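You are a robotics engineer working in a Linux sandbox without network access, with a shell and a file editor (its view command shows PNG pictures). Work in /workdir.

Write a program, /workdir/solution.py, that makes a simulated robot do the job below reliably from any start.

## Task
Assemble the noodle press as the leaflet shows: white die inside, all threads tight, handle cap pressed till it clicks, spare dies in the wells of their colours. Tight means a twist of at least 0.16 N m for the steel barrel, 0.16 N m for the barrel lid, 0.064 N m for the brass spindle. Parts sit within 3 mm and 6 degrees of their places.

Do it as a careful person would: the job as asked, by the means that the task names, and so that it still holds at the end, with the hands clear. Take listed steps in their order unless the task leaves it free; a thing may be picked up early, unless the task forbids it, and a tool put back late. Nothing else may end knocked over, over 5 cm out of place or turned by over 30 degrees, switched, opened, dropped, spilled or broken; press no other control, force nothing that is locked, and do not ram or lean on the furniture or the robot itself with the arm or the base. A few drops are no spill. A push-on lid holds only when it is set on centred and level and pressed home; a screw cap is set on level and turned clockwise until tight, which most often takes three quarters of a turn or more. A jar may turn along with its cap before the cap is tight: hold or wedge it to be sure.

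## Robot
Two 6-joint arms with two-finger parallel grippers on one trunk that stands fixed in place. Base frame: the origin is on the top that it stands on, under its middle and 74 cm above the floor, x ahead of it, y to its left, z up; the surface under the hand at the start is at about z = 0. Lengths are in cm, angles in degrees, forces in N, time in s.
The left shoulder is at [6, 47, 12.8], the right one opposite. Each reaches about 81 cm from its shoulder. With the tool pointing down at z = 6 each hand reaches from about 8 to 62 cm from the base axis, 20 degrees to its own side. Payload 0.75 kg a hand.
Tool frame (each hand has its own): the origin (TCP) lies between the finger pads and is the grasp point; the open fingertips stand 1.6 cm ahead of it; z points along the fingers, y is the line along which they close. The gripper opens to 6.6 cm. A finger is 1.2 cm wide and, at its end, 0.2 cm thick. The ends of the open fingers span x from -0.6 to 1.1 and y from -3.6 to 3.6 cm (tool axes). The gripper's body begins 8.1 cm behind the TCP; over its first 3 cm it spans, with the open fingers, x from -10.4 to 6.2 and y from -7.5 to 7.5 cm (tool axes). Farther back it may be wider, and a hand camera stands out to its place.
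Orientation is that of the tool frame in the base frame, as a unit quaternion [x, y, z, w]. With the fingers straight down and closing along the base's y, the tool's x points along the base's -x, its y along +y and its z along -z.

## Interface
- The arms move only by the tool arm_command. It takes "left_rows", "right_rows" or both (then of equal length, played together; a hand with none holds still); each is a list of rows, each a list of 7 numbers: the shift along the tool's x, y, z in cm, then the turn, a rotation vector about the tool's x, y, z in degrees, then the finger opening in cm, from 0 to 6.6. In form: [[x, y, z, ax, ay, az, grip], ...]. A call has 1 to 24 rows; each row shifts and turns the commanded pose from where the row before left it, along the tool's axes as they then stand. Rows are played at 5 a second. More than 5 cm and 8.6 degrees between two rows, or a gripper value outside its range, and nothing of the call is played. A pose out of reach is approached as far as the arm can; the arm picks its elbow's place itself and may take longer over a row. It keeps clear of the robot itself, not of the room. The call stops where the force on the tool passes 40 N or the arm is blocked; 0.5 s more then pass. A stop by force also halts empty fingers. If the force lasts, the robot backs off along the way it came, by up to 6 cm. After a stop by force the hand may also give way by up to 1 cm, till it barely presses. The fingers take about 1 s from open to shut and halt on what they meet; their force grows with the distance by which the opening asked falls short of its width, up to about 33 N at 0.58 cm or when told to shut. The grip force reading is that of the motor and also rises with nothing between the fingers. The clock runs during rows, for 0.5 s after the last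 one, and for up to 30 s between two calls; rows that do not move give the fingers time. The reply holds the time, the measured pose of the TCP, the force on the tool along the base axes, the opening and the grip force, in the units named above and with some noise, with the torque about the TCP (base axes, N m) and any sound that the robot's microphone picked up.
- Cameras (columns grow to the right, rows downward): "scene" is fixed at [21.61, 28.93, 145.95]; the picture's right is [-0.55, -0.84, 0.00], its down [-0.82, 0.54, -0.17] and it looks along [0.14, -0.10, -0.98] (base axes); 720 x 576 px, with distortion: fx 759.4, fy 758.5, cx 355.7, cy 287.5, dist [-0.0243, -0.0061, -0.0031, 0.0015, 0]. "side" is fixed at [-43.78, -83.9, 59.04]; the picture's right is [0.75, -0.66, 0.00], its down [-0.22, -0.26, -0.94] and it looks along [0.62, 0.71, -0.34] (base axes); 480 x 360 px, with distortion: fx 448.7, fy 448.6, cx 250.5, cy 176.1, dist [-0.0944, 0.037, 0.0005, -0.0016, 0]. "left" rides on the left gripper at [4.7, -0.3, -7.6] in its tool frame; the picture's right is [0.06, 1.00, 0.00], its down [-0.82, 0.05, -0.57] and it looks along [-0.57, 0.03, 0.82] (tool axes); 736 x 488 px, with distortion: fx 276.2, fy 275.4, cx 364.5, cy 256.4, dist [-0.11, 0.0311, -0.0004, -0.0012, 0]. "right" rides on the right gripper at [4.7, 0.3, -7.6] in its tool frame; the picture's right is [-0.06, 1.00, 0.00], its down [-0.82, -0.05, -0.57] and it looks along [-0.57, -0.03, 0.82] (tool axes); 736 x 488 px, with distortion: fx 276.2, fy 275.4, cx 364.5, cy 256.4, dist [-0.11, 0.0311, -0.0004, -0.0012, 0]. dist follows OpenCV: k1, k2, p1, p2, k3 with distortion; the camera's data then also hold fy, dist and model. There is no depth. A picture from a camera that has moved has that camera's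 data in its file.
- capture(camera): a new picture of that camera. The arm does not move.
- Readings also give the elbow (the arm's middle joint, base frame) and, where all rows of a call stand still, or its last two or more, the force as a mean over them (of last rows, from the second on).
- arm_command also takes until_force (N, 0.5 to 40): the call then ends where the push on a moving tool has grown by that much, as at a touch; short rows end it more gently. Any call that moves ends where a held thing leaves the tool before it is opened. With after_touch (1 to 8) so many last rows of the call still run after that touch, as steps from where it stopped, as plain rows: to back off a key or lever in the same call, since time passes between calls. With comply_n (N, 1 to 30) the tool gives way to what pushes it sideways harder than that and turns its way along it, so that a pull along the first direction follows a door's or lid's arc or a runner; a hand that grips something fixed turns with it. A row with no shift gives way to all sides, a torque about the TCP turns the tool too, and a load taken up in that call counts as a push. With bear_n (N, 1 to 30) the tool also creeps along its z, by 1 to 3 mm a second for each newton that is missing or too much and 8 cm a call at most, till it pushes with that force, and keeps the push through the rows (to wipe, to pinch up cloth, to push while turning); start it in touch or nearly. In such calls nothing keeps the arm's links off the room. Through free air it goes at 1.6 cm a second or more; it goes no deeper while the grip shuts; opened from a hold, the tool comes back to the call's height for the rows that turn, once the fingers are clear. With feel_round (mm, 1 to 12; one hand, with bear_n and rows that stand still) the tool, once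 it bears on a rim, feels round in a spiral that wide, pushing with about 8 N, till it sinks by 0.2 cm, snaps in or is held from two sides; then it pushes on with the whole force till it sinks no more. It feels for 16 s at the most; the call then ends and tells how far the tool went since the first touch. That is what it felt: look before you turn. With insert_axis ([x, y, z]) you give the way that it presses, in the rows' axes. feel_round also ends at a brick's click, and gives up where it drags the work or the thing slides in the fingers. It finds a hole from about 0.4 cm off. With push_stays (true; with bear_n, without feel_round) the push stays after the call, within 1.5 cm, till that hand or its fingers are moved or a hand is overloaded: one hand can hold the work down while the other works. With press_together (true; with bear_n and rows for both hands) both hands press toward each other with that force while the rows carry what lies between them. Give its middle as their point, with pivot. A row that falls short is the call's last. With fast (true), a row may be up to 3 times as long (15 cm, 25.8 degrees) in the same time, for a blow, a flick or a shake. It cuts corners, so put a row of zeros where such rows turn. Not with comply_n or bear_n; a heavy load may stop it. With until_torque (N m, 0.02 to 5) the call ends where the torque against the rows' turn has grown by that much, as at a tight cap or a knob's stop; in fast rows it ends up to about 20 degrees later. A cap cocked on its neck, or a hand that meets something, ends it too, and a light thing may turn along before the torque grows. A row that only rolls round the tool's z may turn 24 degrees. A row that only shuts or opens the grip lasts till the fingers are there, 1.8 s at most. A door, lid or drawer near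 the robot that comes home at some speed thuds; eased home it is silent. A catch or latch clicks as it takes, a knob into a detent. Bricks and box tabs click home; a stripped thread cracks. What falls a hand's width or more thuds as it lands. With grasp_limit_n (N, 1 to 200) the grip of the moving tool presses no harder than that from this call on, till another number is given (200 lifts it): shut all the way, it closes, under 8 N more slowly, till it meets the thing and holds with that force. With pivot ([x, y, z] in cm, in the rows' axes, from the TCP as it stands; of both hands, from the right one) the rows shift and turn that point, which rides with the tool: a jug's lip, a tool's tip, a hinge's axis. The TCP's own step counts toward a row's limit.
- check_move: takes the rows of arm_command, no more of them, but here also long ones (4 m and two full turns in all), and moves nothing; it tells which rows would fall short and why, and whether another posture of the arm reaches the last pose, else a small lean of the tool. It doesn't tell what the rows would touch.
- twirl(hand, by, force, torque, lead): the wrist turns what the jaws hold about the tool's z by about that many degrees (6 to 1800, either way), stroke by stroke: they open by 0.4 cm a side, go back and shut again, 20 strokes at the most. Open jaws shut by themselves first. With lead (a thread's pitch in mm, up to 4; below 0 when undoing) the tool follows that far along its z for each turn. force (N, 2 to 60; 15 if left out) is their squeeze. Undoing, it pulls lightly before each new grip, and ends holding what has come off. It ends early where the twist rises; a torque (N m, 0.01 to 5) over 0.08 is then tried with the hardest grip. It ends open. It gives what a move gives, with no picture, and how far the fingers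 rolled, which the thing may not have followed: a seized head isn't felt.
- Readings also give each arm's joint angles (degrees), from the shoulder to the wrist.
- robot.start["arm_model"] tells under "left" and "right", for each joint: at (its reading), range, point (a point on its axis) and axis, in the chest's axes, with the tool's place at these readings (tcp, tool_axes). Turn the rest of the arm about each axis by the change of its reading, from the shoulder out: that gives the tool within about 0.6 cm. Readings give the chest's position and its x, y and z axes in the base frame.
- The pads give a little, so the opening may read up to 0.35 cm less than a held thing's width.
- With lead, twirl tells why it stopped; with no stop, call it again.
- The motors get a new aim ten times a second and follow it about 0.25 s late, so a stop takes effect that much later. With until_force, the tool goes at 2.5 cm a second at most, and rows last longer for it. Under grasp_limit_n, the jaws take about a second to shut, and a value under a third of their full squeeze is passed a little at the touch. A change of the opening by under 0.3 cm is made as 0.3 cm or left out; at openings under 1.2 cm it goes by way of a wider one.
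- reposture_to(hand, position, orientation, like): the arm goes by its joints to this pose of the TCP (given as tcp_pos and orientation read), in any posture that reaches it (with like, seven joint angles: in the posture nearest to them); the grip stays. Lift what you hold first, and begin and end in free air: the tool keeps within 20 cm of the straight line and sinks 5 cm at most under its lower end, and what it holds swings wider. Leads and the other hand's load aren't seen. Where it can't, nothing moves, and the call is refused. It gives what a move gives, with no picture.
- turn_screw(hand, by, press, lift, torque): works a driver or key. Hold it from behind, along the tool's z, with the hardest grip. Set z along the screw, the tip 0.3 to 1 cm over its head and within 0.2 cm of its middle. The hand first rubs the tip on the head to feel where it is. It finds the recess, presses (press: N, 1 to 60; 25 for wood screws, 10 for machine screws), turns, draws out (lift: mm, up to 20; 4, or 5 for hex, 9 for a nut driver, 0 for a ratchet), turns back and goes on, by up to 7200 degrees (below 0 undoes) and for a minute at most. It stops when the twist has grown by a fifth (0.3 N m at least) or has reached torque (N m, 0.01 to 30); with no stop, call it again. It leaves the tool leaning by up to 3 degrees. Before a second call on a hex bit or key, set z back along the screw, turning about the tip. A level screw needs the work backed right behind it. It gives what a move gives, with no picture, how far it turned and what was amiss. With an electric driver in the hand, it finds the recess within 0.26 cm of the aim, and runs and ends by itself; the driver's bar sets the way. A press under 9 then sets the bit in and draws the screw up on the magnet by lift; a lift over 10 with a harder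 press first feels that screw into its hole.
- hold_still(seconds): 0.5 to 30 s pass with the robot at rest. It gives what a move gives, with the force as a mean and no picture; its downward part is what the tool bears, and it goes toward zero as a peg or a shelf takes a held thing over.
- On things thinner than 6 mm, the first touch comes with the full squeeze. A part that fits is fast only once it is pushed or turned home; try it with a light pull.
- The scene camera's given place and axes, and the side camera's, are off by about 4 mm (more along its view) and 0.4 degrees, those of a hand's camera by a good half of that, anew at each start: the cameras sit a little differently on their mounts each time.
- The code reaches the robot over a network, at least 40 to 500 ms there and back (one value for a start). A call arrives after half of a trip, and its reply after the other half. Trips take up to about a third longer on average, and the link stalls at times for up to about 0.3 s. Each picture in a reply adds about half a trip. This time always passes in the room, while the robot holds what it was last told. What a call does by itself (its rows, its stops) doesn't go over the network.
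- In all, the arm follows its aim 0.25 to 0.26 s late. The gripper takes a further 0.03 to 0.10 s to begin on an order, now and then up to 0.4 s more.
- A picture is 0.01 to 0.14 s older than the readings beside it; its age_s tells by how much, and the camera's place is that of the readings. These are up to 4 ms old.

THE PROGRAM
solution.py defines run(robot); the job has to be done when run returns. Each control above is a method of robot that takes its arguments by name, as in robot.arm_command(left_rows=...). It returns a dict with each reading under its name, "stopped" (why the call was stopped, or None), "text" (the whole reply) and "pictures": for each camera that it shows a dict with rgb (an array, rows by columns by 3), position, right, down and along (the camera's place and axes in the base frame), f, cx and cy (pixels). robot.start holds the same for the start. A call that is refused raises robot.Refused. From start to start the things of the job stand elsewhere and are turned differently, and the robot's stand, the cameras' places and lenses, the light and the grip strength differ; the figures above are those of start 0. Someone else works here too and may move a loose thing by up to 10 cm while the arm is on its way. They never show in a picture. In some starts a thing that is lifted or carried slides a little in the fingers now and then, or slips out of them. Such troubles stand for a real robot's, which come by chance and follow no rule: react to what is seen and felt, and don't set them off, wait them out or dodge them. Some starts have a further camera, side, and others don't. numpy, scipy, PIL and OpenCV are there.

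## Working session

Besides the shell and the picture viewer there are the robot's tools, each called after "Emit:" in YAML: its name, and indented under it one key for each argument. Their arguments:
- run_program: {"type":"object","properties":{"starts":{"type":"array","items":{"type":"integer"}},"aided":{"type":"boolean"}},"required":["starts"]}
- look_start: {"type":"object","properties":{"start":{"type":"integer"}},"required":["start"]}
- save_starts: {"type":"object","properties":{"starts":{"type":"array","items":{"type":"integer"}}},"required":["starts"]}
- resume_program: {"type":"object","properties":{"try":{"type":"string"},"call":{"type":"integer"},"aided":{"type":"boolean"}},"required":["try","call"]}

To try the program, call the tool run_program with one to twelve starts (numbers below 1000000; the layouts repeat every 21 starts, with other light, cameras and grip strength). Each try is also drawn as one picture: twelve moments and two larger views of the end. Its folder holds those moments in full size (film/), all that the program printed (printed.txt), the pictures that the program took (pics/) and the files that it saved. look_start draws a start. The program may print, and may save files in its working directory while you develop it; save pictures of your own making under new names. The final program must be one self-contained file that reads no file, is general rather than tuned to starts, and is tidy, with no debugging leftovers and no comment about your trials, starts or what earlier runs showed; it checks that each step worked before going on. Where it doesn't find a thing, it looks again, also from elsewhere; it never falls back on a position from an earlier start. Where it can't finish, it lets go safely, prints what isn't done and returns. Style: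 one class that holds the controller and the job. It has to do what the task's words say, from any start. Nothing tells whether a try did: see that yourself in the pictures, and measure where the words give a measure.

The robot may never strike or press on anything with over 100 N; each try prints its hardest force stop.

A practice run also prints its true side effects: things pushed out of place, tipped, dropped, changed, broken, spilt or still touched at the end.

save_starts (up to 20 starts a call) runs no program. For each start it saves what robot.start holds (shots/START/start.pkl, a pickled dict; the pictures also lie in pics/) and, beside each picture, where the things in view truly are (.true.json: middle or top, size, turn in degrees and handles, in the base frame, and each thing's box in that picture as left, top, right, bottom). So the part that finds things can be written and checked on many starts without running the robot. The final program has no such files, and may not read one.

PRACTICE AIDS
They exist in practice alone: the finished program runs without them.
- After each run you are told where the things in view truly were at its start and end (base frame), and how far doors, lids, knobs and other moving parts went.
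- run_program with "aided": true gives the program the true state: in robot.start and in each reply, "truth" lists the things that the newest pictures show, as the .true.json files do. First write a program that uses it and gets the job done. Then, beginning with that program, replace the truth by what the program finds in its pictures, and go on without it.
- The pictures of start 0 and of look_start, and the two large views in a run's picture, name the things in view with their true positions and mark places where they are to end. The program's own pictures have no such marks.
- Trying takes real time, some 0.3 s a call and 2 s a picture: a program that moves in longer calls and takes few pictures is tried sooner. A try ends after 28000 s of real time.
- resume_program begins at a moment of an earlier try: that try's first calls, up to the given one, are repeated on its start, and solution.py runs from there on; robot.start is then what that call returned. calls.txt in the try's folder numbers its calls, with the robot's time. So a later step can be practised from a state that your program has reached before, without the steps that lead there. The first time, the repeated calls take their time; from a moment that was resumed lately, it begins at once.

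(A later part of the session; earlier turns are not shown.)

```bash
cd /workdir && cat src/a_geometry.py src/b_parts.py
```

```text
"""Assembles the noodle press with two soft arms, guided by their hand cameras.

Lengths are in cm and angles in degrees.  A pose is a 4 x 4 matrix in the base frame.
"""
from functools import cache
from itertools import product
from types import SimpleNamespace as Record

import cv2
import numpy as np
from scipy.optimize import least_squares
from scipy.spatial.transform import Rotation


# ---------------------------------------------------------------- poses

def turn(axis, angle):
    """Pose, or stack of poses, turned about the x (0), y (1) or z (2) axis."""
    a = np.radians(angle)
    i, j = (axis + 1) % 3, (axis + 2) % 3
    T = np.tile(np.eye(4), np.shape(a) + (1, 1))
    T[..., i, i] = T[..., j, j] = np.cos(a)
    T[..., j, i], T[..., i, j] = np.sin(a), -np.sin(a)
    return T


def rx(angle):
    return turn(0, angle)


def ry(angle):
    return turn(1, angle)


def rz(angle):
    return turn(2, angle)


def shift(x=0.0, y=0.0, z=0.0):
    T = np.eye(4)
    T[:3, 3] = x, y, z
    return T


def nudge(step):
    """Pose of a shift and a rotation vector."""
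    T = shift(*step[:3])
    T[:3, :3] = cv2.Rodrigues(np.radians(np.array(step[3:], float)))[0]
    return T


def step_of(T):
    """Shift and rotation vector of a pose."""
    return np.concatenate([T[..., :3, 3], Rotation.from_matrix(T[..., :3, :3]).as_rotvec(degrees=True)], -1)


def inv(T):
    return np.linalg.inv(T)


def apply(T, points):
    return np.asarray(points, float) @ np.swapaxes(T[..., :3, :3], -1, -2) + (
        T[..., None, :3, 3] if np.ndim(points) > 1 else T[..., :3, 3])


def norm(v):
    return np.linalg.norm(v, axis=-1)


def unit(v):
    return v / (norm(v)[..., None] + 1e-12)


def wrap(angle, period=360):
    return (angle + period / 2) % period - period / 2


def heading(v):
    return np.degrees(np.arctan2(v[..., 1], v[..., 0]))


def tilt(T):
    """Angle between a pose's z and the vertical."""
    return np.degrees(np.arccos(np.clip(T[..., 2, 2], -1, 1)))


def about(point, T):
    """The motion T, carried out about a point with the base's axes."""
    return shift(*point) @ T @ shift(*-np.asarray(point))


def between(A, B, share):
    """Pose that far along the straight way from A to B."""
    return A @ nudge(share * step_of(inv(A) @ B))


DOWN = ry(180)


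# ---------------------------------------------------------------- solids

def lathe(outline, at=np.eye(4), mute=()):
    """Solid of revolution; its (r, z) outline runs counter-clockwise.  Muted corners show no edge."""
    a = np.array(outline, float)
    b = np.roll(a, -1, 0)
    along = unit(b - a)
    normal = np.stack([along[:, 1], -along[:, 0]], 1)
    shown = a[:, 0] > 0
    shown[list(mute)] = False
    middle = (a[:, 1].min() + a[:, 1].max()) / 2
    return Record(at=at, back=inv(at), a=a, b=b, normal=normal, shown=shown, real=a[:, 0] + b[:, 0] > 0,
                  sharp=(normal * np.roll(normal, 1, 0)).sum(1) < 0.9, centre=np.array([0, 0, middle]),
                  radius=np.hypot(a[:, 0], a[:, 1] - middle).max(),
                  edges=lathe_edges, hides=lathe_hides, gap=lathe_gap, corners=lathe_corners)


def lathe_edges(s, eye, step):
    points, ways, outs = [np.zeros((0, 3))], [np.zeros((0, 3))], [np.zeros((0, 3))]
    for i in np.flatnonzero(s.shown):
        r, z = s.a[i]
        count = int(np.clip(2 * np.pi * r / step, 10, 120))
        angle = (np.arange(count) + 0.37 * i) * 2 * np.pi / count
        c, n, one = np.cos(angle), np.sin(angle), np.ones(count)
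        to_eye = np.stack([eye[0] * c + eye[1] * n - r, (eye[2] - z) * one], 1)
        before, after = to_eye @ s.normal[i - 1] > 0, to_eye @ s.normal[i] > 0
        keep = before | after if s.sharp[i] else before != after
        out = unit(s.normal[i - 1] + s.normal[i])
        points.append(np.stack([r * c, r * n, z * one], 1)[keep])
        ways.append(np.stack([-n, c, 0 * one], 1)[keep])
        outs.append(np.stack([out[0] * c, out[0] * n, out[1] * one], 1)[keep])
    for a, b, out in zip(s.a, s.b, s.normal):
        count = int(norm(b - a) / step + 0.7)
        if out[0] < 0.05 or not count:
            continue
        c = (a[0] - out[1] * (eye[2] - a[1]) / out[0]) / (norm(eye[:2]) + 1e-9)
        for side in (-1, 1) if abs(c) < 1 else ():
            angle = np.arctan2(eye[1], eye[0]) + side * np.arccos(c)
            plane = np.array([[np.cos(angle), np.sin(angle), 0], [0, 0, 1]])
            points.append((a + np.outer((np.arange(count) + 0.5) / count, b - a)) @ plane)
            ways.append(np.tile(unit(b - a) @ plane, (count, 1)))
            outs.append(np.tile(out @ plane, (count, 1)))
    return np.vstack(points), np.vstack(ways), np.vstack(outs)


def lathe_hides(s, points, eye):
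    (x, y, z), (dx, dy, dz) = points.T[:, :, None], (eye - points).T[:, :, None]
    a, b = s.a[s.real], s.b[s.real]
    flat = np.abs(a[:, 1] - b[:, 1]) < 1e-6
    with np.errstate(all='ignore'):
        t = (a[flat, 1] - z) / dz
        r = np.hypot(x + t * dx, y + t * dy)
        hit = ((t > 0) & (t < 1) & ((r - a[flat, 0]) * (r - b[flat, 0]) <= 0)).any(1)
        a, b = a[~flat], b[~flat]
        slope = (b[:, 0] - a[:, 0]) / (b[:, 1] - a[:, 1])
        r, dr = a[:, 0] + slope * (z - a[:, 1]), slope * dz
        square, linear = dx * dx + dy * dy - dr * dr, x * dx + y * dy - r * dr
        root = np.sqrt(linear ** 2 - square * (x * x + y * y - r * r))
        for t in ((-linear - root) / square, (-linear + root) / square):
            hit |= ((t > 0) & (t < 1) & ((z + t * dz - a[:, 1]) * (z + t * dz - b[:, 1]) <= 0)).any(1)
    return hit


def lathe_gap(s, points):
    a, way = s.a[s.real], (s.b - s.a)[s.real]
    d = np.stack([norm(points[:, :2]), points[:, 2]], 1)[:, None] - a
    gap = norm(d - np.clip((d * way).sum(2) / (way * way).sum(1), 0, 1)[..., None] * way).min(1)
    crossed = ((d[..., 1] < 0) != (d[..., 1] < way[:, 1])) & (
        (d[..., 0] * way[:, 1] - d[..., 1] * way[:, 0]) * way[:, 1] < 0)
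    return np.where(crossed.sum(1) % 2, -gap, gap)


def lathe_corners(s):
    rings = [apply(rz(np.arange(0, 360, 45 if r < 1.4 else 18)), [r, 0, z]) for r, z in s.a if r > 0]
    return np.vstack(rings)


def prism(polygon, low, high, at=np.eye(4), mute=(), floor=True):
    """Convex prism over a counter-clockwise polygon.  Muted sides show no edge."""
    a = np.array(polygon, float)
    b = np.roll(a, -1, 0)
    along = unit(b - a)
    normal = np.stack([along[:, 1], -along[:, 0], 0 * along[:, 0]], 1)
    shown = np.ones(len(a), bool)
    shown[list(mute)] = False
    return Record(at=at, back=inv(at), a=a, b=b, z=(low, high), shown=shown, floor=floor,
                  planes=np.vstack([normal, [[0, 0, -1], [0, 0, 1]]]),
                  offsets=np.r_[(normal[:, :2] * a).sum(1), -low, high],
                  centre=np.r_[a.mean(0), (low + high) / 2],
                  radius=np.hypot(norm(a - a.mean(0)).max(), (high - low) / 2),
                  edges=prism_edges, hides=prism_hides, gap=prism_gap, corners=prism_corners)


def prism_edges(s, eye, step):
    front = s.planes @ eye > s.offsets
    lines = []
    for i in np.flatnonzero(s.shown):
        for cap in (-2, -1) if s.floor else (-1,):
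            if front[i] or front[cap]:
                lines.append((np.r_[s.a[i], s.z[cap]], np.r_[s.b[i], s.z[cap]], s.planes[i] + s.planes[cap]))
        j = (i - 1) % len(s.a)
        if s.shown[j] and (front[i] != front[j] or front[i] and s.planes[i] @ s.planes[j] < 0.7):
            lines.append((np.r_[s.a[i], s.z[0]], np.r_[s.a[i], s.z[1]], s.planes[i] + s.planes[j]))
    a, b, out = np.reshape(lines, (-1, 3, 3)).transpose(1, 0, 2)
    counts = (norm(b - a) / step + 0.6).astype(int)
    line = np.repeat(np.arange(len(a)), counts)
    share = (np.arange(len(line)) - (np.cumsum(counts) - counts)[line] + 0.5) / counts[line]
    return a[line] + share[:, None] * (b - a)[line], unit(b - a)[line], unit(out)[line]


def prism_hides(s, points, eye):
    gap, rate = s.offsets - points @ s.planes.T, (eye - points) @ s.planes.T
    t = gap / np.where(np.abs(rate) < 1e-9, 1e-9, rate)
    return np.where(rate < -1e-9, t, 0).max(1, initial=0) < np.where(rate >= -1e-9, t, 1).min(1, initial=1)


def prism_gap(s, points):
    return (points @ s.planes.T - s.offsets).max(1)


def prism_corners(s):
    return np.array([np.r_[corner, z] for corner in s.a for z in s.z])


def rectangle(x0, x1, y0, y1, radius=0):
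    corners = (x1 - radius, y1 - radius), (x0 + radius, y1 - radius), (x0 + radius, y0 + radius), (x1 - radius, y0 + radius)
    return [(x + radius * np.cos(a), y + radius * np.sin(a)) for k, (x, y) in enumerate(corners)
            for a in np.radians(90 * k + np.linspace(0, 90, 5 if radius else 1))]


def hexagon(radius):
    return [(radius * np.cos(a), radius * np.sin(a)) for a in np.radians(np.arange(30, 390, 60))]


def posed(thing, T):
    """The thing as it would be at the pose T."""
    return Record(**{**vars(thing), 'T': T})


def corners(thing):
    """Points on a thing's corners and rims, in its own frame."""
    return np.vstack([apply(s.at, s.corners(s)) for s in thing.shape])


def gaps(things, points, far=4.0):
    """Distance of each point from the nearest of the things, up to far."""
    flat = points.reshape(-1, 3)
    gap = np.full(len(flat), float(far))
    for thing in things:
        for s in thing.shape:
            centre = apply(thing.T @ s.at, s.centre)
            near = np.flatnonzero(((flat - centre) ** 2).sum(1) < (s.radius + far) ** 2)
            if len(near):
                gap[near] = np.minimum(gap[near], s.gap(s, apply(s.back @ inv(thing.T), flat[near])))
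    return gap.reshape(points.shape[:-1])


def hidden(things, points, eye):
    """Which points lie behind any of the things, as seen from eye."""
    out = np.zeros(len(points), bool)
    way = eye - points
    length = (way * way).sum(1)
    for thing in things:
        for s in thing.shape:
            to_centre = apply(thing.T @ s.at, s.centre) - points
            share = np.clip((to_centre * way).sum(1) / length, 0, 1)
            near = np.flatnonzero((norm(share[:, None] * way - to_centre) < s.radius) & ~out)
            if len(near):
                back = s.back @ inv(thing.T)
                out[near] = s.hides(s, apply(back, points[near]), apply(back, eye))
    return out


def edges(thing, eye, step):
    """Points on the edges of a thing that face eye, their directions, and points just off the surface."""
    found = []
    for s in thing.shape:
        T = thing.T @ s.at
        points, ways, outs = s.edges(s, apply(inv(T), eye), step)
        points = apply(T, points)
        found.append((points, ways @ T[:3, :3].T, points + 0.02 * outs @ T[:3, :3].T + 0.05 * unit(eye - points)))
    return [np.vstack(column) for column in zip(*found)]


# ---------------------------------------------------------------- the press and its parts

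PLATE = 1.38            # height of the foot's plate
SPAN = 7.6              # from the press's axis to each pillar
WELLS = {'red': (-8.8, 6.6), 'green': (-8.8, 0), 'yellow': (-8.8, -6.6)}
ROD = [(0, 1.2), (0.44, 1.2), (0.44, 2.6), (0.57, 2.6), (0.57, 5.62), (0.39, 5.8), (0, 5.8)]
SHAFT = [(0, 0), (0.39, 0), (0.58, 0.27), (0.58, 2.65), (1.28, 2.65), (1.28, 3.8)]
TIP = [(0.39, 4.95), (0.39, 5.7), (0.29, 5.85), (0, 5.85)]

# Each thread's lead, its turns, and the torque to be read at the end: what is asked and a margin for the wrist's friction.
THREADS = {'barrel': (0.3, 2, 0.28), 'lid': (0.3, 2, 0.28), 'spindle': (0.15, 6, 0.18)}

# The leaflet's steps: a part and its colour, what carries it and its place on that,
# how much higher than that place it is set on, and how far it has to be lowered for that.
STEPS = [('bowl', 'white', 'foot', shift(z=PLATE), 0, 0.4),
         ('pillar', 'steel', 'foot', shift(0, -SPAN, 1.47), 0, 1.2),
         ('pillar', 'steel', 'foot', shift(0, SPAN, 1.47), 0, 1.2),
         ('bridge', 'steel', 'foot', shift(z=7.17) @ rz(90), 0, 1.2),
         ('die', 'white', 'bridge', shift(z=1.05), 0, 0.7),
         ('barrel', 'steel', 'bridge', shift(z=1.07), 0.6, 1),
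         ('piston', 'orange', 'bridge', shift(z=2.66), 0.9, 3.3),
         ('lid', 'steel', 'bridge', shift(z=6.06), 0.6, 0.3),
         ('spindle', 'brass', 'bridge', shift(z=6.63), 0.9, 0.85),
         ('handle', 'steel', 'bridge', shift(z=10.43), 0, 2.05),
         ('cap', 'black', 'bridge', shift(z=11.63), 0.2, 0.65),
         *(('die', tint, 'foot', shift(*xy, 1.44), 0, 0.4) for tint, xy in WELLS.items())]

# Each shape stands on its origin, the way up that it has in the press; the foot's origin is on the press's axis.
SHAPES = {
    'board': [prism(rectangle(-17, 17, -37, 37), 0, 1.2, floor=False)],
    'foot': [prism(rectangle(-11.8, 6, -9.98, 9.98, 1.8), 0, 1.24, floor=False),
             lathe([(3.01, PLATE), (3.25, PLATE), (3.25, 1.77), (3.01, 1.77)]),
             *[lathe([(0.62, PLATE), (1.26, PLATE), (1.26, 2.66), (0.62, 2.66)], shift(0, y), mute=[0])
               for y in (-SPAN, SPAN)],
             *[lathe([(0, PLATE), (2.51, PLATE), (2.51, 1.85), (2.26, 1.85), (2.26, 1.44), (0, 1.44)], shift(*xy))
               for xy in WELLS.values()]],
    'holder': [lathe([(0.6, 0), (1.25, 0), (1.25, 2.2), (0.6, 2.2)], mute=[0])],
    'bowl': [lathe([(0, 0), (2.72, 0), (2.77, 0.25), (3.99, 1.17), (4.99, 2.47), (5.51, 3.97), (5.32, 4.1),
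                    (4.69, 2.57), (3.69, 1.37), (2.44, 0.55), (0, 0.55)])],
    'pillar': [lathe([(0, 0), (0.38, 0), (0.51, 0.25), (0.51, 1.19), (0.9, 1.19), (0.9, 5.71), (0.51, 5.71),
                      (0.51, 6.65), (0.38, 6.9), (0, 6.9)])],
    'bridge': [lathe([(1.68, 0), (3.1, 0), (3.1, 1.07), (2.46, 1.07), (2.46, 1.76), (2.26, 1.76), (2.26, 1.05),
                      (1.68, 1.05)]),
               *[lathe([(0.57, 0), (1.5, 0), (1.5, 1.07), (0.57, 1.07)], shift(x)) for x in (-SPAN, SPAN)],
               *[prism(rectangle(x, x + 4, -1.17, 1.17), 0, 1.071, mute=[1, 3]) for x in (-6.7, 2.7)]],
    'die': [lathe([(0, 0), (2, 0), (2.1, 0.1), (2.1, 1.5), (2, 1.6), (0, 1.6)], mute=[4])],
    'barrel': [lathe([(2.55, 0), (2.9, 0), (2.9, 1.12), (2.5, 1.32), (2.5, 5.8), (2.26, 5.8), (2.26, 0.9),
                      (2.55, 0.9)])],
    'piston': [lathe([(0, 0), (2, 0), (2.1, 0.1), (2.1, 0.78), (0.69, 0.78), (0.69, 3.66), (0.6, 3.8), (0, 3.8)])],
    'lid': [lathe([(2.55, 0), (2.9, 0), (2.9, 1.3), (2.7, 1.5), (1.2, 1.5), (1.2, 2.3), (0.77, 2.3), (0.77, 0.85),
                   (2.55, 0.85)], mute=[7])],
    'spindle': [lathe([*SHAFT, (0.7, 3.8), (0.7, 4.95), *TIP], mute=[2, 3])],
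    'hexagon': [lathe([*SHAFT, (0, 3.8)], mute=[2, 3]), prism(hexagon(0.755), 3.8, 4.95), lathe([(0, 4.95), *TIP])],
    'handle': [lathe([(0.74, 0), (1.25, 0), (1.25, 1.2), (0.74, 1.2)], mute=[0]),
               *[lathe(ROD, shift(z=0.6) @ ry(a), mute=[1]) for a in (-90, 90)]],
    'cap': [lathe([(0, 0), (1, 0), (1, 1.2), (0.7, 1.5), (0, 1.5)])],
}

# Colours as the logarithms of green over red and blue over red.
TINTS = {'steel': (0.04, 0.04), 'white': (0.04, 0.04), 'black': (0, 0), 'wood': (-0.33, -0.87), 'brass': (-0.26, -1.13),
         'orange': (-0.54, -1.37), 'red': (-0.88, -0.97), 'green': (0.55, 0.14), 'yellow': (-0.07, -0.95)}
PLAINEST_FIRST = ('bowl', 'bridge', 'barrel', 'lid', 'die', 'piston', 'handle', 'cap', 'spindle', 'holder', 'pillar')
ROUND = ('bowl', 'pillar', 'die', 'barrel', 'piston', 'lid', 'spindle', 'cap', 'holder')


def thing(kind, T=None, tint=None, **more):
    name = tint + ' die' if kind == 'die' and tint else kind
    return Record(kind=kind, tint=tint, name=name, shape=SHAPES[kind], T=T, **more)


def fixture(name, *solids, T=np.eye(4)):
    return Record(kind=name, name=name, shape=list(solids), T=T)


def surroundings(board):
    """What the arms keep out of, round a board at that pose."""
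    return [fixture('walls', prism(rectangle(-80, 60, 52.5, 90), 0, 90), prism(rectangle(37, 60, -80, 80), 0, 90), T=board),
            fixture('leaflet', prism([(17.4, 0), (37.4, 0), (37.4, 27.5)], -52, -8.5, rx(90)), T=board),
            fixture('cloth', prism(rectangle(-15.5, 8.5, -60, -43.5), 0, 2.5), T=board)]


TABLE = fixture('table', prism(rectangle(-60, 100, -90, 90), -20, 0))
POST = fixture('post', lathe([(0, 0), (6, 0), (6, 4), (3.5, 10), (3.5, 90), (0, 90)]))
WORK_AREA = np.array([(12, -38), (64, 55)])
ANYTHING = fixture('whatever may lie about', prism(rectangle(10, 70, -40, 58), 0, 8.5))
```

```bash
cd /workdir && cat src/c_vision.py src/d_search.py
```

```text
# ---------------------------------------------------------------- pictures

def make_view(picture):
    u, _, vt = np.linalg.svd(np.array([picture['right'], picture['down'], picture['along']], float).T)
    T = shift(*picture['position'])
    T[:3, :3] = u @ vt
    image = cv2.GaussianBlur(picture['rgb'].astype(np.float32), (0, 0), 0.6)
    return Record(T=T, image=image, free=np.ones(image.shape[:2], np.uint8),
                  focal=np.array([picture['f'], picture.get('fy', picture['f'])]),
                  centre=np.array([picture['cx'], picture['cy']]),
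                  lens=np.array(picture.get('dist', np.zeros(5)), float))


def pixels(view, points):
    """Where points of the base frame show in a view."""
    local = apply(inv(view.T), points)
    depth = np.maximum(local[..., 2], 1e-3)
    x, y = local[..., 0] / depth, local[..., 1] / depth
    k1, k2, p1, p2, k3 = view.lens
    r2 = np.minimum(x * x + y * y, 9)
    gain = 1 + r2 * (k1 + r2 * (k2 + r2 * k3))
    return np.stack([x * gain + 2 * p1 * x * y + p2 * (r2 + 2 * x * x),
                     y * gain + p1 * (r2 + 2 * y * y) + 2 * p2 * x * y], -1) * view.focal + view.centre


def shown(view, uv):
    """Which pixels lie in the picture and off the fingers."""
    size = np.array(view.free.shape[::-1])
    at = np.clip(uv, 0, size - 1).round().astype(int)
    return ((uv > 3) & (uv < size - 4)).all(-1) & (view.free[at[..., 1], at[..., 0]] > 0)


def worth(view, points):
    """How well a view shows things that stand at these points: 1 from near and above, 0 not at all."""
    way = view.T[:3, 3] - points
    near = np.clip((48 - norm(way)) / 18, 0, 1)
    steep = np.clip((unit(way)[..., 2] - 0.55) / 0.25, 0, 1)
    return near * steep * shown(view, pixels(view, points)) * shown(view, pixels(view, points + [0, 0, 4]))


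def sample(image, uv):
    return cv2.remap(image, np.clip(uv, -1e4, 1e4).astype(np.float32), None, cv2.INTER_CUBIC,
                     borderMode=cv2.BORDER_REPLICATE)


def outline(view, things, hiders=(), spacing=4):
    """The edge points of things that a view shows, with their pixels and the edges' normals there."""
    eye = view.T[:3, 3]
    found = [edges(t, eye, spacing * norm(t.T[:3, 3] - eye) / view.focal[0]) for t in things]
    points, ways, off = (np.vstack(column) for column in zip(*found))
    uv = pixels(view, points)
    keep = shown(view, uv)
    keep[keep] = ~hidden([*things, *hiders], off[keep], eye)
    along = unit(pixels(view, points[keep] + 0.01 * ways[keep]) - uv[keep])
    return points[keep], uv[keep], np.stack([-along[:, 1], along[:, 0]], 1)


def edge_peaks(view, uv, normals, reach):
    """Offsets and strengths of the clearest picture edges along each normal."""
    offsets = np.arange(-reach - 1, reach + 1.1, 0.5)
    line = uv[:, None] + offsets[:, None] * normals[:, None]
    side = (normals[:, ::-1] * [1.2, -1.2])[:, None]
    left, middle, right = (sample(view.image, line + k * side) for k in (-1, 0, 1))
    mean = (left + middle + right) / 3
    across = np.sqrt(((mean[:, 2:] - mean[:, :-2]) ** 2).mean(2))
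    along = np.sqrt(((right - left)[:, 2:-2] ** 2).mean(2)) / 2.4
    a, b, c = across[:, :-2], across[:, 1:-1], across[:, 2:]
    peak = (b > a) & (b >= c)
    where = np.where(peak, offsets[2:-2] + 0.25 * (a - c) / np.minimum(a - 2 * b + c, -1e-6), 0)
    contrast = np.maximum(b - 1.5 * along, 0) / (2 + 0.03 * mean[:, 2:-2].mean(2))
    strength = peak * contrast ** 2 / (1 + contrast ** 2) * (1 + 0.15 * np.log1p(contrast))
    best = np.argsort(-strength, 1)[:, :4]
    return np.take_along_axis(where, best, 1), np.take_along_axis(strength, best, 1)


def match(where, strength, expected, blur):
    """For each model edge, the offset of the picture edge near it and the trust in that."""
    weight = strength * np.exp(-0.5 * ((where - expected[:, None]) / blur) ** 2)
    total = weight.sum(1)
    return (weight * where).sum(1) / (total + 1e-9), total / (total + 0.15)


def fit(things, views, frame, spread, hiders=(), blurs=(4, 2.5, 1.5, 1, 0.7), start=np.zeros(6)):
    """Moves things as one till their edges lie on those of the views.

    spread tells how far they may be off, as a shift and a turn in frame.  The result holds the
    motion, the share of edges that were matched, their count and the fit's information matrix.
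    """
    prior = np.diag(1 / np.array(spread, float) ** 2)
    step, axes = np.array(start, float), frame[:3, :3]
    for blur in blurs:
        motion = frame @ nudge(step) @ inv(frame)
        moved = [posed(t, motion @ t.T) for t in things]
        rows = []
        for view in views:
            points, uv, normals = outline(view, moved, hiders)
            if len(points):
                slope = np.stack([((pixels(view, points + 1e-3 * a) - uv) * normals).sum(1) for a in axes.T], 1) / 1e-3
                lever = apply(inv(frame), points) - step[:3]
                rows.append((np.hstack([slope, np.radians(np.cross(lever, slope))]),
                             *edge_peaks(view, uv, normals, int(2.5 * blur + 1))))
        if not rows:
            return Record(motion=np.eye(4), step=step, score=0, count=0, information=prior)
        slopes, where, strength = (np.vstack(column) for column in zip(*rows))
        change = np.zeros(6)
        for _ in range(6):
            offset, trust = match(where, strength, slopes @ change, blur)
            weighted = slopes.T * trust / (2 * blur) ** 2
            change = np.linalg.solve(weighted @ slopes + prior, weighted @ offset - prior @ step)
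        step = step + change
    trust = match(where, strength, slopes @ change, 0.8)[1]
    return Record(motion=frame @ nudge(step) @ inv(frame), step=step, score=trust.mean(), count=len(trust),
                  information=weighted @ slopes + prior)


def edge_field(image):
    """Per pixel, the direction of the edge through it (doubled, as a vector) times its clearness."""
    gx, gy = (cv2.Sobel(image, cv2.CV_32F, *order, scale=0.125) for order in ((1, 0), (0, 1)))
    field = np.stack([(gx * gx - gy * gy).mean(2), (2 * gx * gy).mean(2)], -1)
    return field / ((gx * gx + gy * gy).mean(2) + (2 + 0.03 * image.mean(2)) ** 2)[..., None]


def aim_view(view, things, reach):
    """Turns a view whose direction is up to reach pixels off, so that it meets the things' edges."""
    field = cv2.GaussianBlur(edge_field(view.image) * view.free[..., None], (0, 0), 2)
    field = np.pad(field, ((reach, reach), (reach, reach), (0, 0)))
    best = -np.inf
    for roll in np.arange(-8, 8.1, 2):
        _, uv, normals = outline(posed(view, view.T @ rz(roll)), things, spacing=6)
        votes = np.zeros((2 * reach + 1, 2 * reach + 1), np.float32)
        for (u, v), (c, s) in zip(uv.round().astype(int), normals):
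            votes += field[v:v + 2 * reach + 1, u:u + 2 * reach + 1] @ np.float32([c * c - s * s, 2 * c * s])
        if len(uv) and votes.max() > best:
            best, seen = votes.max(), (roll, uv.mean(0), np.unravel_index(votes.argmax(), votes.shape))
    if best > -np.inf:
        roll, middle, (v, u) = seen
        was, now = (unit(np.r_[(p - view.centre) / view.focal, 1]) for p in (middle, middle + [u - reach, v - reach]))
        view.T = view.T @ rz(roll) @ nudge(np.r_[0, 0, 0, np.degrees(np.cross(now, was))])


def largest_patch(mask):
    """The convex hull of the largest patch in a mask."""
    mask = cv2.morphologyEx(np.uint8(mask), cv2.MORPH_OPEN, np.ones((3, 3)))
    hull = np.zeros_like(mask)
    patches = cv2.findContours(mask, cv2.RETR_EXTERNAL, cv2.CHAIN_APPROX_SIMPLE)[0]
    if patches:
        cv2.fillConvexPoly(hull, cv2.convexHull(max(patches, key=cv2.contourArea)), 1)
    return hull > 0


# ---------------------------------------------------------------- finding parts

CELL, LAYER = 0.2, 0.4


def edge_volume(views, low, high, top):
    """For each height, how well the views agree on a level edge at each place, and its direction."""
    grid = np.stack(np.meshgrid(np.arange(low[0], high[0], CELL), np.arange(low[1], high[1], CELL), [0.0],
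                                indexing='ij'), -1)[:, :, 0]
    heights = np.arange(0, top, LAYER)
    field = np.zeros((len(heights), 2, *grid.shape[:2]), np.float32)
    weights = np.full((len(heights), 1, *grid.shape[:2]), 0.4, np.float32)
    for view in views:
        useful = np.argwhere(worth(view, grid[::5, ::5]) > 0) * 5
        if not len(useful):
            continue
        rows, columns = (slice(max(a - 15, 0), b + 15) for a, b in zip(useful.min(0), useful.max(0)))
        patch, image = grid[rows, columns], cv2.GaussianBlur(view.image, (0, 0), 0.8)
        way = view.T[:3, 3] - patch
        weight = np.clip((48 - norm(way)) / 18, 0, 1) * np.clip((unit(way)[..., 2] - 0.5) / 0.3, 0, 1)
        for k, z in enumerate(heights):
            uv = pixels(view, patch + [0, 0, z])
            seen = weight * cv2.erode(np.uint8(shown(view, uv)), np.ones((3, 3)))
            field[k, :, rows, columns] += edge_field(sample(image, uv)).transpose(2, 0, 1) * seen
            weights[k, 0, rows, columns] += seen
    return Record(grid=grid, field=field / weights)


def stance_scores(volume, part):
    """How well the part, shifted to each cell of the volume, matches the edges there."""
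    eye = np.array([0.1, 0.2, 300])
    points, ways, off = edges(part, eye, 0.45)
    keep = ~hidden([part], off, eye) & (norm(ways[:, :2]) > 0.6)
    size = volume.grid.shape[:2]
    scores = np.zeros(size, np.float32)
    cells = np.round(points[keep] / [CELL, CELL, LAYER]).astype(int)
    for (i, j, k), (c, s) in zip(cells, unit(ways[keep, :2])):
        if 0 <= k < len(volume.field):
            here = tuple(slice(max(-d, 0), max(n - max(d, 0), 0)) for d, n in zip((i, j), size))
            there = tuple(slice(max(d, 0), max(n + min(d, 0), 0)) for d, n in zip((i, j), size))
            scores[here] += np.float32(c * c - s * s) * volume.field[k, 0][there]
            scores[here] -= np.float32(2 * c * s) * volume.field[k, 1][there]
    return scores / max(len(cells), 1)


def stances(kind, board_yaw):
    """The ways in which a part may be turned as it lies about: flat, or propped on the board's edge."""
    if kind in ('bridge', 'handle'):
        return [rz(a) for a in range(0, 180, 6)]
    if kind in ('pillar', 'spindle'):
        return [rz(0), *(rz(a) @ ry(90) for a in range(0, 180 if kind == 'pillar' else 360, 12))]
    if kind in ('die', 'piston', 'lid', 'barrel'):
        return [rz(0), *(rz(board_yaw + a) @ ry(lean) for a in range(0, 360, 90) for lean in (17, 30))]
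    return [rz(0)]


def resting(part, height):
    """The part's pose when it is lowered onto a level at that height."""
    return shift(z=height - apply(part.T, corners(part))[:, 2].min()) @ part.T


def explain(volume, known):
    """Takes the edges of a known thing out of the volume."""
    near = norm(volume.grid[..., :2] - centre(known)[:2]) < norm(corners(known)).max() + 1
    for k, layer in enumerate(volume.field):
        layer[:, near] *= np.min([gaps([known], volume.grid[near] + [0, 0, k * LAYER + dz], 1) for dz in (-0.6, 0, 0.6)], 0) > 0.3


def without(view, known):
    """A copy of the view that is blind along the edges of known things."""
    view = Record(**{**vars(view), 'free': view.free.copy()})
    for u, v in outline(view, known, spacing=2.5)[1].round().astype(int).tolist():
        cv2.circle(view.free, (u, v), 2, 0, -1)
    return view


def candidates(volume, kind, turns, levels, count):
    """Places where a part best matches the volume, each with its likeliest poses.

    levels are pairs of a height on which the part may rest and the cells where it may do so.
    """
    poses, scores = [], []
    for R, (level, cells) in product(turns, levels):
        if cells.any():
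            poses.append(resting(thing(kind, R @ shift(z=-middle(kind))), level))
            scores.append(stance_scores(volume, thing(kind, poses[-1])) * cells)
    scores, found = np.array(scores), []
    best = scores.max(0)
    while len(found) < count and best.max() > 0.12:
        near = norm(volume.grid - volume.grid[np.unravel_index(best.argmax(), best.shape)]) < 1.6
        local = scores[:, near]
        found.append([shift(*volume.grid[near][local[k].argmax()]) @ poses[k] for k in np.argsort(-local.max(1))[:4]])
        best[near] = -1
    return found


def locate(part, poses, views, known):
    """The best fit of a part to the views from any of these poses, and its score."""
    if part.kind == 'handle':
        poses = [poses[0] @ about((0, 0, 0.6), rx(roll)) for roll in (0, 45, 90, -45)]
    if part.kind == 'spindle':
        poses = [*poses, about(centre(posed(part, poses[0])), rz(180)) @ poses[0]]
    best = 0, None
    for T in poses:
        point = centre(posed(part, T))
        seen = best_views(views, point)
        found = fit([posed(part, T)], seen, shift(*point), [0.4, 0.4, 0.4, 10, 10, 10], known)
        if found.score > best[0] and found.count > 25:
            best = found.score, levelled(part.kind, found.motion @ T)
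        if found.score < 0.3 and T is poses[0]:
            break
    return best


def has_tint(part, views, hiders):
    red, green, blue = colour(part, views, hiders) + 1
    miss = {name: norm(np.log([green / red, blue / red]) - tint) for name, tint in TINTS.items()}
    if part.kind == 'die':
        return min(('white', 'orange', *WELLS), key=miss.get) == part.tint and miss[part.tint] < 0.6
    return miss[part.tint] < (0.55 if part.kind == 'handle' else 0.4) and (part.tint != 'black' or green < 115)


@cache
def middle(kind):
    return corners(thing(kind))[:, 2].max() / 2


def centre(part):
    return apply(part.T, [0, 0, middle(part.kind)])


def levelled(kind, T):
    """The same pose of a round part, turned about its own axis till its y is level."""
    if kind not in ROUND:
        return T @ about((0, 0, 0.6), rx(180)) if kind == 'handle' and tilt(T) > 90 else T
    if kind == 'pillar' and tilt(T) > 90:
        T = T @ about((0, 0, middle(kind)), rx(180))
    return shift(*T[:3, 3]) @ rz(heading(T[:3, 2]) if tilt(T) > 1e-3 else 0) @ ry(tilt(T))


def best_views(views, point, count=6):
    values = np.array([worth(view, point[None])[0] / norm(view.T[:3, 3] - point) for view in views])
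    return [views[k] for k in np.argsort(-values)[:count] if values[k] > 0]


def colour(part, views, hiders=()):
    """The median colour of a part's upward faces."""
    points, ways = [], np.arange(0, 360, 20)
    for s in part.shape[:1]:
        for a, b, normal in zip(s.a[s.real], s.b[s.real], s.normal[s.real]):
            for share in (np.arange(int(norm(b - a) / 0.3)) + 0.5) / max(int(norm(b - a) / 0.3), 1):
                r, z = a + share * (b - a) + 0.03 * normal
                ring = part.T @ s.at @ rz(ways)
                points.append(apply(ring, [r, 0, z])[ring[:, 2, :3] @ [normal[0], 0, normal[1]] > 0.5])
    points, colours = np.vstack(points), [np.zeros((0, 3))]
    for view in views:
        uv = pixels(view, points)
        keep = shown(view, uv) & ~hidden([part, *hiders], points, view.T[:3, 3])
        if keep.any():
            colours.append(sample(view.image, uv[keep][None])[0])
    colours = np.vstack(colours)
    return np.median(colours, 0) if len(colours) else np.zeros(3)
```

```bash
cd /workdir && cat src/e_arm.py src/f_grips.py dev/hooks.py dev/full.py dev/lg.py dev/off.py dev/build.py
```

```text
# ---------------------------------------------------------------- arm and hand

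OPEN = 6.6
TIPS = 1.6              # how far the fingertips stand ahead of the TCP
LOWEST = np.array([-90, -60, 11, -100, 14, -168])
HIGHEST = np.array([90, 77, 152, 100, 120, 168])
STIFFNESS = np.array([43, 265, 227, 10.4, 37, 10.4]) * 100 * np.radians(1) ** 2     # N cm a degree, for each degree

# How far an arm's joints, its camera's mount and its base may be off what is read.
DOUBTS = (2, 1.5, 1.5, 4, 4, 4), (0.13, 0.13, 0.28, 0.2, 0.2, 0.2), (0.25, 0.25, 0.2, 0.4, 0.4, 0.01)

# Corners of a shut finger, on the side of +y.
FINGER = np.array([(-0.3, 0, 1.6), (0.9, 0, 1.6), (-0.3, 0.3, 1.6), (0.9, 0.3, 1.6),
                   (-2.8, 0, -5.5), (2.8, 0, -5.5), (-2.8, 4.2, -5.5), (2.8, 4.2, -5.5),
                   (-2.8, 0, -8.1), (2.8, 0, -8.1), (-2.8, 4.2, -8.1), (2.8, 4.2, -8.1)])


def links(arm, q):
    """Poses of elbow, wrist and tool at the joint angles q."""
    q = np.moveaxis(q, -1, 0)
    elbow = arm.root @ rz(q[0]) @ ry(q[1]) @ shift(z=arm.lengths[0])
    wrist = elbow @ ry(q[2]) @ shift(z=arm.lengths[1])
    return elbow, wrist, wrist @ rz(q[3]) @ ry(q[4]) @ rz(q[5]) @ shift(z=arm.lengths[2])


def forward(arm, q):
    return links(arm, q)[2]


def inverse(arm, T):
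    """Joint angles of a tool pose, with the elbow up; a pose out of reach gets a straight arm."""
    upper, fore, hand = arm.lengths
    T = inv(arm.root) @ T
    way = T[..., :3, 3] - hand * T[..., :3, 2]
    bend = np.arccos(np.clip((norm(way) ** 2 - upper ** 2 - fore ** 2) / (2 * upper * fore), -1, 1))
    lift = np.arctan2(norm(way[..., :2]), way[..., 2]) - np.arctan2(fore * np.sin(bend), upper + fore * np.cos(bend))
    rest = ry(-np.degrees(lift + bend)) @ rz(-heading(way)) @ T
    return np.degrees(np.stack([np.radians(heading(way)), lift, bend, np.arctan2(rest[..., 1, 2], rest[..., 0, 2]),
                                np.arccos(np.clip(rest[..., 2, 2], -1, 1)),
                                np.arctan2(rest[..., 2, 1], -rest[..., 2, 0])], -1))


def strain(arm, T):
    """How awkward a true tool pose is for the arm; infinite where it is out of reach."""
    q = inverse(arm, T) - arm.offset
    room = np.minimum(q - LOWEST, HIGHEST - q)
    cost = (np.maximum(1 - room / [20, 10, 16, 60, 20, 40], 0) ** 2).sum(-1)
    return np.where((room > 0).all(-1), cost, np.inf)


def block(corner, other, spacing):
    return np.array(list(product(*[np.linspace(a, b, int(np.ceil(abs(b - a) / spacing)) + 1)
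                                   for a, b in zip(corner, other)])))


def hand_balls(width):
    """Balls (x, y, z, radius) that fill the hand, in the tool frame, with a margin that grows from the tips back."""
    finger = []
    for z in (1.5, 1.1, 0.5, -0.3, -1.3, -2.5, -4, -5.5, -7):
        low, high, thick = (np.interp(-z, [-TIPS, 5.5], FINGER[rows, axis]) for rows, axis in (([0, 4], 0), ([1, 5], 0), ([2, 6], 1)))
        radius = min(thick / 2, TIPS - z, 1.0)
        for x, y in product(np.linspace(low + radius, high - radius, 3), (radius, thick - radius)):
            finger.append((x, y + width / 2, z, radius))
    body = np.vstack([block((-2.2, -4.2, -9.4), (2.2, 4.2, -12), 2.2), block((-9.1, -1.2, -9.6), (-4, 1.2, -12), 2.6),
                      block((4.9, -0.8, -7.6), (4.9, 0.8, -9), 2)])
    wrist = [(0, 0, z, 3.8) for z in (-14, -17, -20)]
    balls = np.vstack([finger, np.array(finger) * [1, -1, 1, 1], np.c_[body, np.full(len(body), 1.4)], wrist])
    balls[:, 3] += np.clip(0.05 * (1 - balls[:, 2]), 0, 0.5)
    return balls


def finger_mask(view, width):
    """Which pixels of a hand's camera, posed in the tool frame, are free of the fingers."""
    free = np.ones(view.free.shape, np.uint8)
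    for side in (-1, 1):
        points = (FINGER + [0, width / 2, 0]) * [1, side, 1]
        points = np.vstack([np.linspace(a, b, 16) for a, b in product(points[:4], points[4:])])
        local = apply(inv(view.T), points)
        uv = pixels(view, points[norm(local[:, :2]) < 3 * local[:, 2]])
        cv2.fillConvexPoly(free, cv2.convexHull(uv.astype(np.int32)), 0)
    return cv2.erode(free, np.ones((5, 5), np.uint8))


def trail(arm, q, play):
    """How far the joints' aims have to lead their angles; play runs from -1 to 1 with the way each joint turns."""
    load = 43 * np.sin(np.radians(q[1])) + 30 * np.sin(np.radians(q[1] + q[2]))
    sag = np.array([0, 0.5 - 0.023 * load, 0.2, 0.25, 0, 0])
    friction = np.array([0.16, 0.35 + 0.011 * load, 0.4, 0.2, 0.3, 0.25])
    return sag + arm.bias + play * np.maximum(friction + arm.drag, 0)


def joint_line(a, b):
    return np.linspace(a, b, int(np.abs((b - a) * [1, 1, 1, 0.5, 0.5, 0.3]).max() / 1.2) + 2)


def straight_line(arm, A, B):
    step = step_of(inv(A) @ B)
    count = int(max(norm(step[:3]) / 0.5, norm(step[3:]) / 2)) + 2
    return inverse(arm, np.array([A @ nudge(share * step) for share in np.linspace(0, 1, count)]))


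# ---------------------------------------------------------------- grips

def grips(site, width, reach, leans, cost=0.0, aside=0.25, spare=1.4, firm=True):
    """Ways to close the fingers along the y of a site on a part, with their tips reach beyond it."""
    return [Record(T=site @ ry(lean) @ DOWN @ shift(-aside, 0, reach - TIPS), width=width, cost=cost + (lean / 60) ** 2,
                   opening=min(width + spare, OPEN), firm=firm) for lean in leans]


def leans(most, step=15):
    return np.arange(-most, most + 1, step)


GRIPS = {
    'bowl': [g for a in (0, 180) for g in grips(shift(0, 5.0, 3.3) @ rx(-18) @ rz(a), 0.4, 0.7, leans(30))],
    'pillar': [*grips(shift(z=4.9), 1.8, 1.1, leans(30)), *grips(shift(z=4.7), 1.8, 0.4, leans(90), 0.2)],
    'bridge': [g for a in range(-90, 90, 30) for g in grips(shift(z=1.5) @ rz(90 + a), 4.9, 0.35, [0], abs(a) / 100)
               + grips(shift(z=1.62) @ rz(90 + a), 4.9, 0.3, [-15, 15], 0.3 + abs(a) / 100)],
    'die': [*grips(shift(z=1.3), 4.2, 0.42, [0]), *grips(shift(z=1.35), 4.2, 0.25, leans(30), 0.1),
            *grips(shift(z=1), 4.2, 0.3, leans(45), 0.3)],
    'barrel': grips(shift(z=4.3), 5, 1.3, leans(45)),
    'piston': grips(shift(z=3.3), 1.4, 0.5, leans(30, 10), spare=0.9) + grips(shift(z=2.8), 1.4, 0.6, leans(45), 0.3),
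    'lid': [*grips(shift(z=0.7), 5.8, 0.5, [0]), *grips(shift(z=0.85), 5.8, 0.25, leans(45), 0.1),
            *grips(shift(z=2), 2.39, 0.36, [0], 0.6), *grips(shift(z=2.1), 2.39, 0.3, [-15, 15], 0.7)],
    'spindle': [*grips(shift(z=3.25), 2.56, 0.5, leans(90, 10)),
                *(g for z, width, reach in ((3.25, 2.56, 0.2), (1.7, 1.16, 0.25), (4.7, 1.4, 0.3)) for a in (0, 180)
                  for g in grips(shift(z=z) @ ry(90) @ rz(a), width, reach, leans(30), 3, spare=1, firm=False))],
    'handle': [*grips(shift(z=0.65), 2.5, 0.5, [0]), *grips(shift(z=0.8), 2.5, 0.3, leans(30), 0.1),
               *(g for x, roll in product((-3.3, 3.3), (30, 50, 70, -30, -50, -70))
                 for g in grips(shift(x, 0, 0.6) @ rx(roll), 1.14, 0.25, [-20, 0, 20], 0.5, spare=1, firm=False))],
    'cap': [*grips(shift(z=0.75), 2, 0.55, [0]), *grips(shift(z=0.85), 2, 0.3, leans(45), 0.1)],
}

TWISTS = {kind: grips(shift(z=z), width, reach, leans(24, 8), aside=0.1)
          for kind, z, width, reach in (('barrel', 4.3, 5, 1.3), ('lid', 0.65, 5.8, 0.45), ('spindle', 3.2, 2.56, 0.55))}


def symmetries(kind):
    """The turns that leave a part as it was."""
    turns = rz(np.arange(0, 360, 15 if kind in ROUND else 180))
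    if kind in ('pillar', 'handle'):
        return np.vstack([turns, turns @ about((0, 0, middle(kind)), rx(180))])
    return turns


def eased(arm, T):
    """The tool pose T, leaning about its fingertips as little as brings it well within reach."""
    tips = apply(T, [0, 0, TIPS])
    outward = rz(heading(tips - arm.shoulder))
    for lean in range(0, 40, 2):
        leaned = about(tips, outward @ ry(-lean) @ inv(outward)) @ T
        if inverse(arm, leaned)[2] - arm.offset[2] > LOWEST[2] + 6:
            return leaned
    return T


def tippings(part):
    """How a part may be tipped as it is set down: a handle that was found on its hub's rim drops flat from there."""
    if part.kind == 'handle' and tilt(part.T) > 20:
        return [about((0, -1.25 * side, 0), rx(35 * side)) for side in (-1, 1)]
    return [np.eye(4)]


def lies(kind):
    """The ways in which a part may lie on a level."""
    if kind == 'spindle':
        return rz(np.arange(0, 360, 30)) @ ry(90)
    if kind == 'pillar':
        return np.array([rz(0), *(rz(np.arange(0, 180, 30)) @ ry(90))])
    return rz(np.arange(0, 180, 180 if kind in ROUND else 30))


# ======== development hooks (not part of the final program)
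import os as _os, pickle as _pickle, time as _time, types as _types, traceback as _tb
np.set_printoptions(linewidth=200, suppress=True, precision=2)
def _plain(a): return Record(**{k: v for k, v in vars(a).items() if k not in ('base', 'held', 'lens')})
class _Out(_pickle.Pickler):
    def persistent_id(self, o):
        if isinstance(o, _types.FunctionType) and globals().get(o.__name__) is o: return ('f', o.__name__)
        for k, v in SHAPES.items():
            if o is v: return ('s', k)
        if isinstance(o, np.ndarray) and o.ndim == 3 and o.shape[0] > 400 and o.shape[2] == 3: return ('i', cv2.imencode('.jpg', np.clip(o, 0, 255).astype(np.uint8), [cv2.IMWRITE_JPEG_QUALITY, 97])[1].tobytes())
        if isinstance(o, np.ndarray) and o.shape == (488, 736): return ('m', cv2.imencode('.png', o)[1].tobytes())
class _In(_pickle.Unpickler):
    def persistent_load(self, p):
        if p[0] == 'i': return cv2.imdecode(np.frombuffer(p[1], np.uint8), 1).astype(np.float32)
        if p[0] == 'm': return cv2.imdecode(np.frombuffer(p[1], np.uint8), 0)
        return globals()[p[1]] if p[0] == 'f' else SHAPES[p[1]]
class _Counting:
    def __init__(self, robot, d): self._r, self._d, self.start, self.Refused = robot, d, robot.start, getattr(robot, 'Refused', Exception)
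    def __getattr__(self, name):
        def f(**kw):
            d = self._d; r = getattr(self._r, name)(**kw); d.ncall += 1; d.now = r.get('time', d.now); d.reply = r
            extra = {k: v for k, v in kw.items() if 'rows' not in k}
            text = ' '.join(l for l in r['text'].split('\n') if not l.startswith(('left', 'right', 'chest', 'time')))
            if name != 'capture' and (r['stopped'] or text.strip() not in ('', 'ok')): d.log(name, r['stopped'], '|', text, {k: r[k] for k in r if 'sound' in k or 'heard' in k} or '')
            return r
        return f
class Dev(NoodlePress):
    SKIP = ('robot', 'logf', 'moves', 'reply', 't0')
    def __init__(self, robot, restore=None, log=True):
        self.moves = []; self.nview = 0; self.ncall = 0; self.tag = ''; self.now = 0; self.t0 = _time.time(); self.logf = None
        if log:
            _os.makedirs('obs', exist_ok=True); self.logf = open('log.txt', 'w')
        if restore:
            self.__dict__.update(_In(open(restore, 'rb')).load()); self.robot = robot and _Counting(robot, self)
            for arm in self.arms: arm.drag = getattr(arm, 'drag', np.zeros(6))
            if robot:
                for arm in self.arms: self.read(arm, robot.start)
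        else: super().__init__(_Counting(robot, self))
    def log(self, *a):
        print('[%d %.0fs]' % (self.ncall, self.now), *['%.2f' % x if isinstance(x, (float, np.floating)) else x for x in a], file=self.logf, flush=True)
    note = log
    def save(self, name, views=False):
        state = {k: v for k, v in vars(self).items() if k not in self.SKIP}
        if not views: state.update(views=[], sights=[Record(**{**vars(s), 'view': None}) for s in self.sights])
        _Out(open('ck_%s.pkl' % name, 'wb')).dump(state); self.log('CHECKPOINT', name)
    def follow(self, arm, path, *a, **kw):
        stop = super().follow(arm, path, *a, **kw)
        self.moves.append(dict(side=arm.side, call=self.ncall, goal=path[-1] - arm.offset, start=path[0] - arm.offset, q=arm.q, aim=inverse(arm.nominal, arm.aim), drag=arm.drag.copy(), bias=arm.bias.copy(), stop=stop, kw=kw, force=arm.force, held=arm.held and arm.held.name))
        return stop
    def look(self, arm):
        v = super().look(arm)
        pic = dict(self.reply['pictures'][arm.side]); pic['rgb'] = cv2.imencode('.png', pic['rgb'])[1]
        _pickle.dump(dict(pic=pic, side=arm.side, T=v.T, q=v.q, width=arm.width, tool=self.tool(arm), tag=self.tag, call=self.ncall, held=arm.held and arm.held.name, hold=arm.hold,
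                          free=cv2.imencode('.png', v.free)[1], things=[(t.name, t.kind, t.T) for t in self.things], truth=self.reply.get('truth')), open('obs/%03d.pkl' % self.nview, 'wb'))
        if self.tag: self.log('view', self.nview)
        v.number = self.nview; self.nview += 1
        return v
    def dump(self):
        _pickle.dump(dict(moves=self.moves, arms=[_plain(a) for a in self.arms], foot=self.foot and self.foot.T,
                          sights=[(s.arm.side, s.q, s.weight, s.seen) for s in self.sights]), open('obs/end.pkl', 'wb'))
    def mount(self, part):
        self.save('%d' % self.ncall); self.log('MOUNT', part.name); super().mount(part)
    def recover(self):
        self.save('%d' % self.ncall); self.log('RECOVER'); super().recover()
    def get_bearings(self):
        if self.foot.T is None:
            super().get_bearings(); self.save('%d' % self.ncall)
            self.log('STOCK', '; '.join('%s %.2f' % (t.name, t.score) + (' MISSING' if t.T is None else '') for t in self.things[2:]), '| sights', len(self.sights), self.left.offset, self.right.offset)
    def part(self, name, k=0): return [p for p in self.parts if p.name == name][k]
    def truth(self, name):
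        for t in (self.reply.get('truth') or {}).get('things', []) if isinstance(self.reply.get('truth'), dict) else (self.reply.get('truth') or []):
            if name.split()[-1] in t['name'] and name.split()[0] in t['name']: self.log('truth', t['name'], t['centre'], t['yaw'], t['tilt'])
    def feel(self, arm, most, step=0.25):
        T0 = self.tool(arm)
        for k in range(1, int(most / step) + 1):
            T = shift(z=-k * step) @ T0; self.slide(arm, T, rest=1, free=False); lag = (self.tool(arm) - T)[2, 3]
            if lag > 0.2: break
        self.log('felt', k, lag, step_of(inv(self.foot.T) @ (arm.held.T if arm.held else self.tool(arm))), arm.force, arm.width)
    def adopt(self, arm, grip=None):
        T = arm.aim = forward(arm.nominal, arm.q + trail(arm, arm.q, 0) - arm.bias); arm.bias[:] = 0; arm.drag[:] = 0
        if grip is not None: arm.grip = grip
        self.call(arm, 'reposture_to', hand=arm.side, position=list(T[:3, 3]), orientation=list(Rotation.from_matrix(T[:3, :3]).as_quat()), like=[float(x) for x in getattr(self, 'reply', self.robot.start)[arm.side + '_joint angles']])
def run(robot):
    d = Dev(robot); d.tag = 'job'
    try: d.assemble()
    except Exception: d.log(_tb.format_exc()); print('CRASH')
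    finally:
        d.dump(); print('real %.0f robot %.0f calls %d' % (_time.time() - d.t0, d.now, d.ncall))
"""lg.py RUN START [from to] : compact log; without a range only the lines round troubles"""
import sys, re, glob
L = open(glob.glob('/workdir/runs/%03d_start%s/log.txt' % (int(sys.argv[1]), sys.argv[2]))[0]).read().split('\n')
def short(l):
    l = re.sub(r'\s+', ' ', l).replace('; the commanded pose is now the measured one', ''); l = re.sub(r'^\[(\d+) \d+s\]', r'\1', l).replace('[ ', '[').replace(' ]', ']')
    return l.split(' | ')[0][:150] if 'arm_command stop' in l else l[:260 if 'STOCK' in l else 150]
L = [short(l) for l in L if 'CHECKPOINT' not in l and l.strip()]
if len(sys.argv) > 3:
    pat = sys.argv[5] if len(sys.argv) > 5 else '.'
    for l in L:
        m = re.match(r'\d+', l)
        if (not m or int(sys.argv[3]) <= int(m[0]) <= int(sys.argv[4])) and re.search(pat, l): print(l)
else:
    show, seen = set(), set()
    for k, l in enumerate(L):
        if 'TROUBLE' in l and l.split('TROUBLE')[1] not in seen: seen.add(l.split('TROUBLE')[1]); show |= set(range(k - 4, k + 1))
        if 'STOCK' in l or not l[0].isdigit(): show.add(k)
    for k in sorted(show): print(L[k])
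"""offline helpers: the sources plus loading of logged views"""
import glob, pickle, sys, time
exec(''.join(open(f).read() for f in sorted(glob.glob('/workdir/src/*.py')) + ['/workdir/dev/hooks.py']))
sys.path.insert(0, '/workdir/dev')
from montage import montage
np.set_printoptions(linewidth=200, suppress=True, precision=2)
def rundir(run, start=None): return sorted(glob.glob('/workdir/runs/%03d_start%s' % (run, '*' if start is None else start)))[0]
def obs(d, k):
    o = pickle.load(open('%s/obs/%03d.pkl' % (d, k), 'rb')); o['pic']['rgb'] = cv2.imdecode(o['pic']['rgb'], 1)
    v = make_view(o['pic']); v.T = o['T']; v.free = cv2.imdecode(o['free'], 0); v.o = Record(**o); v.rgb = o['pic']['rgb']; v.number = k; v.q = o['q']
    return v
def allobs(d, tag=None):
    out = []
    for f in sorted(glob.glob(d + '/obs/[0-9][0-9][0-9].pkl')):
        if tag is None or pickle.load(open(f, 'rb'))['tag'].startswith(tag): out.append(obs(d, int(f[-7:-4])))
    return out
def end(d): return pickle.load(open(d + '/obs/end.pkl', 'rb'))
def known(v, *names): return [thing(k, T, n) for n, k, T in v.o.things if T is not None and (not names or n in names or k in names)]
def draw(v, things=(), hiders=(), box=None, size=None, mask=True, gain=1.0, spacing=4):
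    img = np.clip(v.rgb[:, :, ::-1] * gain, 0, 255).astype(np.uint8).copy()
    if mask: cv2.drawContours(img, cv2.findContours(1 - v.free, cv2.RETR_LIST, cv2.CHAIN_APPROX_SIMPLE)[0], -1, (255, 0, 255), 1)
    uv = outline(v, things, hiders, spacing)[1] if things else np.zeros((0, 2))
    A = np.eye(3)[:2]
    if size:
        if box is None: box = (*(uv.min(0) + uv.max(0)) / 2, np.ptp(uv, axis=0).max() * 0.65 + 6) if len(uv) else (368, 244, 368)
        z = size / 2 / box[2]; A = np.array([[z, 0, size / 2 - z * box[0]], [0, z, size / 2 - z * box[1]]])
        img = cv2.warpAffine(img, A, (size, size), flags=cv2.INTER_CUBIC)
    for u in uv @ A[:, :2].T + A[:, 2]: cv2.circle(img, tuple((u * 16).round().astype(int).tolist()), 13, (0, 255, 0), -1, cv2.LINE_AA, 4)
    return img
def restored(run, start, name='stock'): return Dev(None, '%s/ck_%s.pkl' % (rundir(run, start), name), log=False)
"""build.py [dev-script]: joins src/*.py (and, for development, the hooks and a script) into solution.py"""
import sys, glob
src = ''.join(open(f).read() for f in sorted(glob.glob('/workdir/src/*.py')))
if len(sys.argv) > 1:
    src += open('/workdir/dev/hooks.py').read() + open(sys.argv[1]).read()
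open('/workdir/solution.py', 'w').write(src)
compile(src, 'solution.py', 'exec')
```

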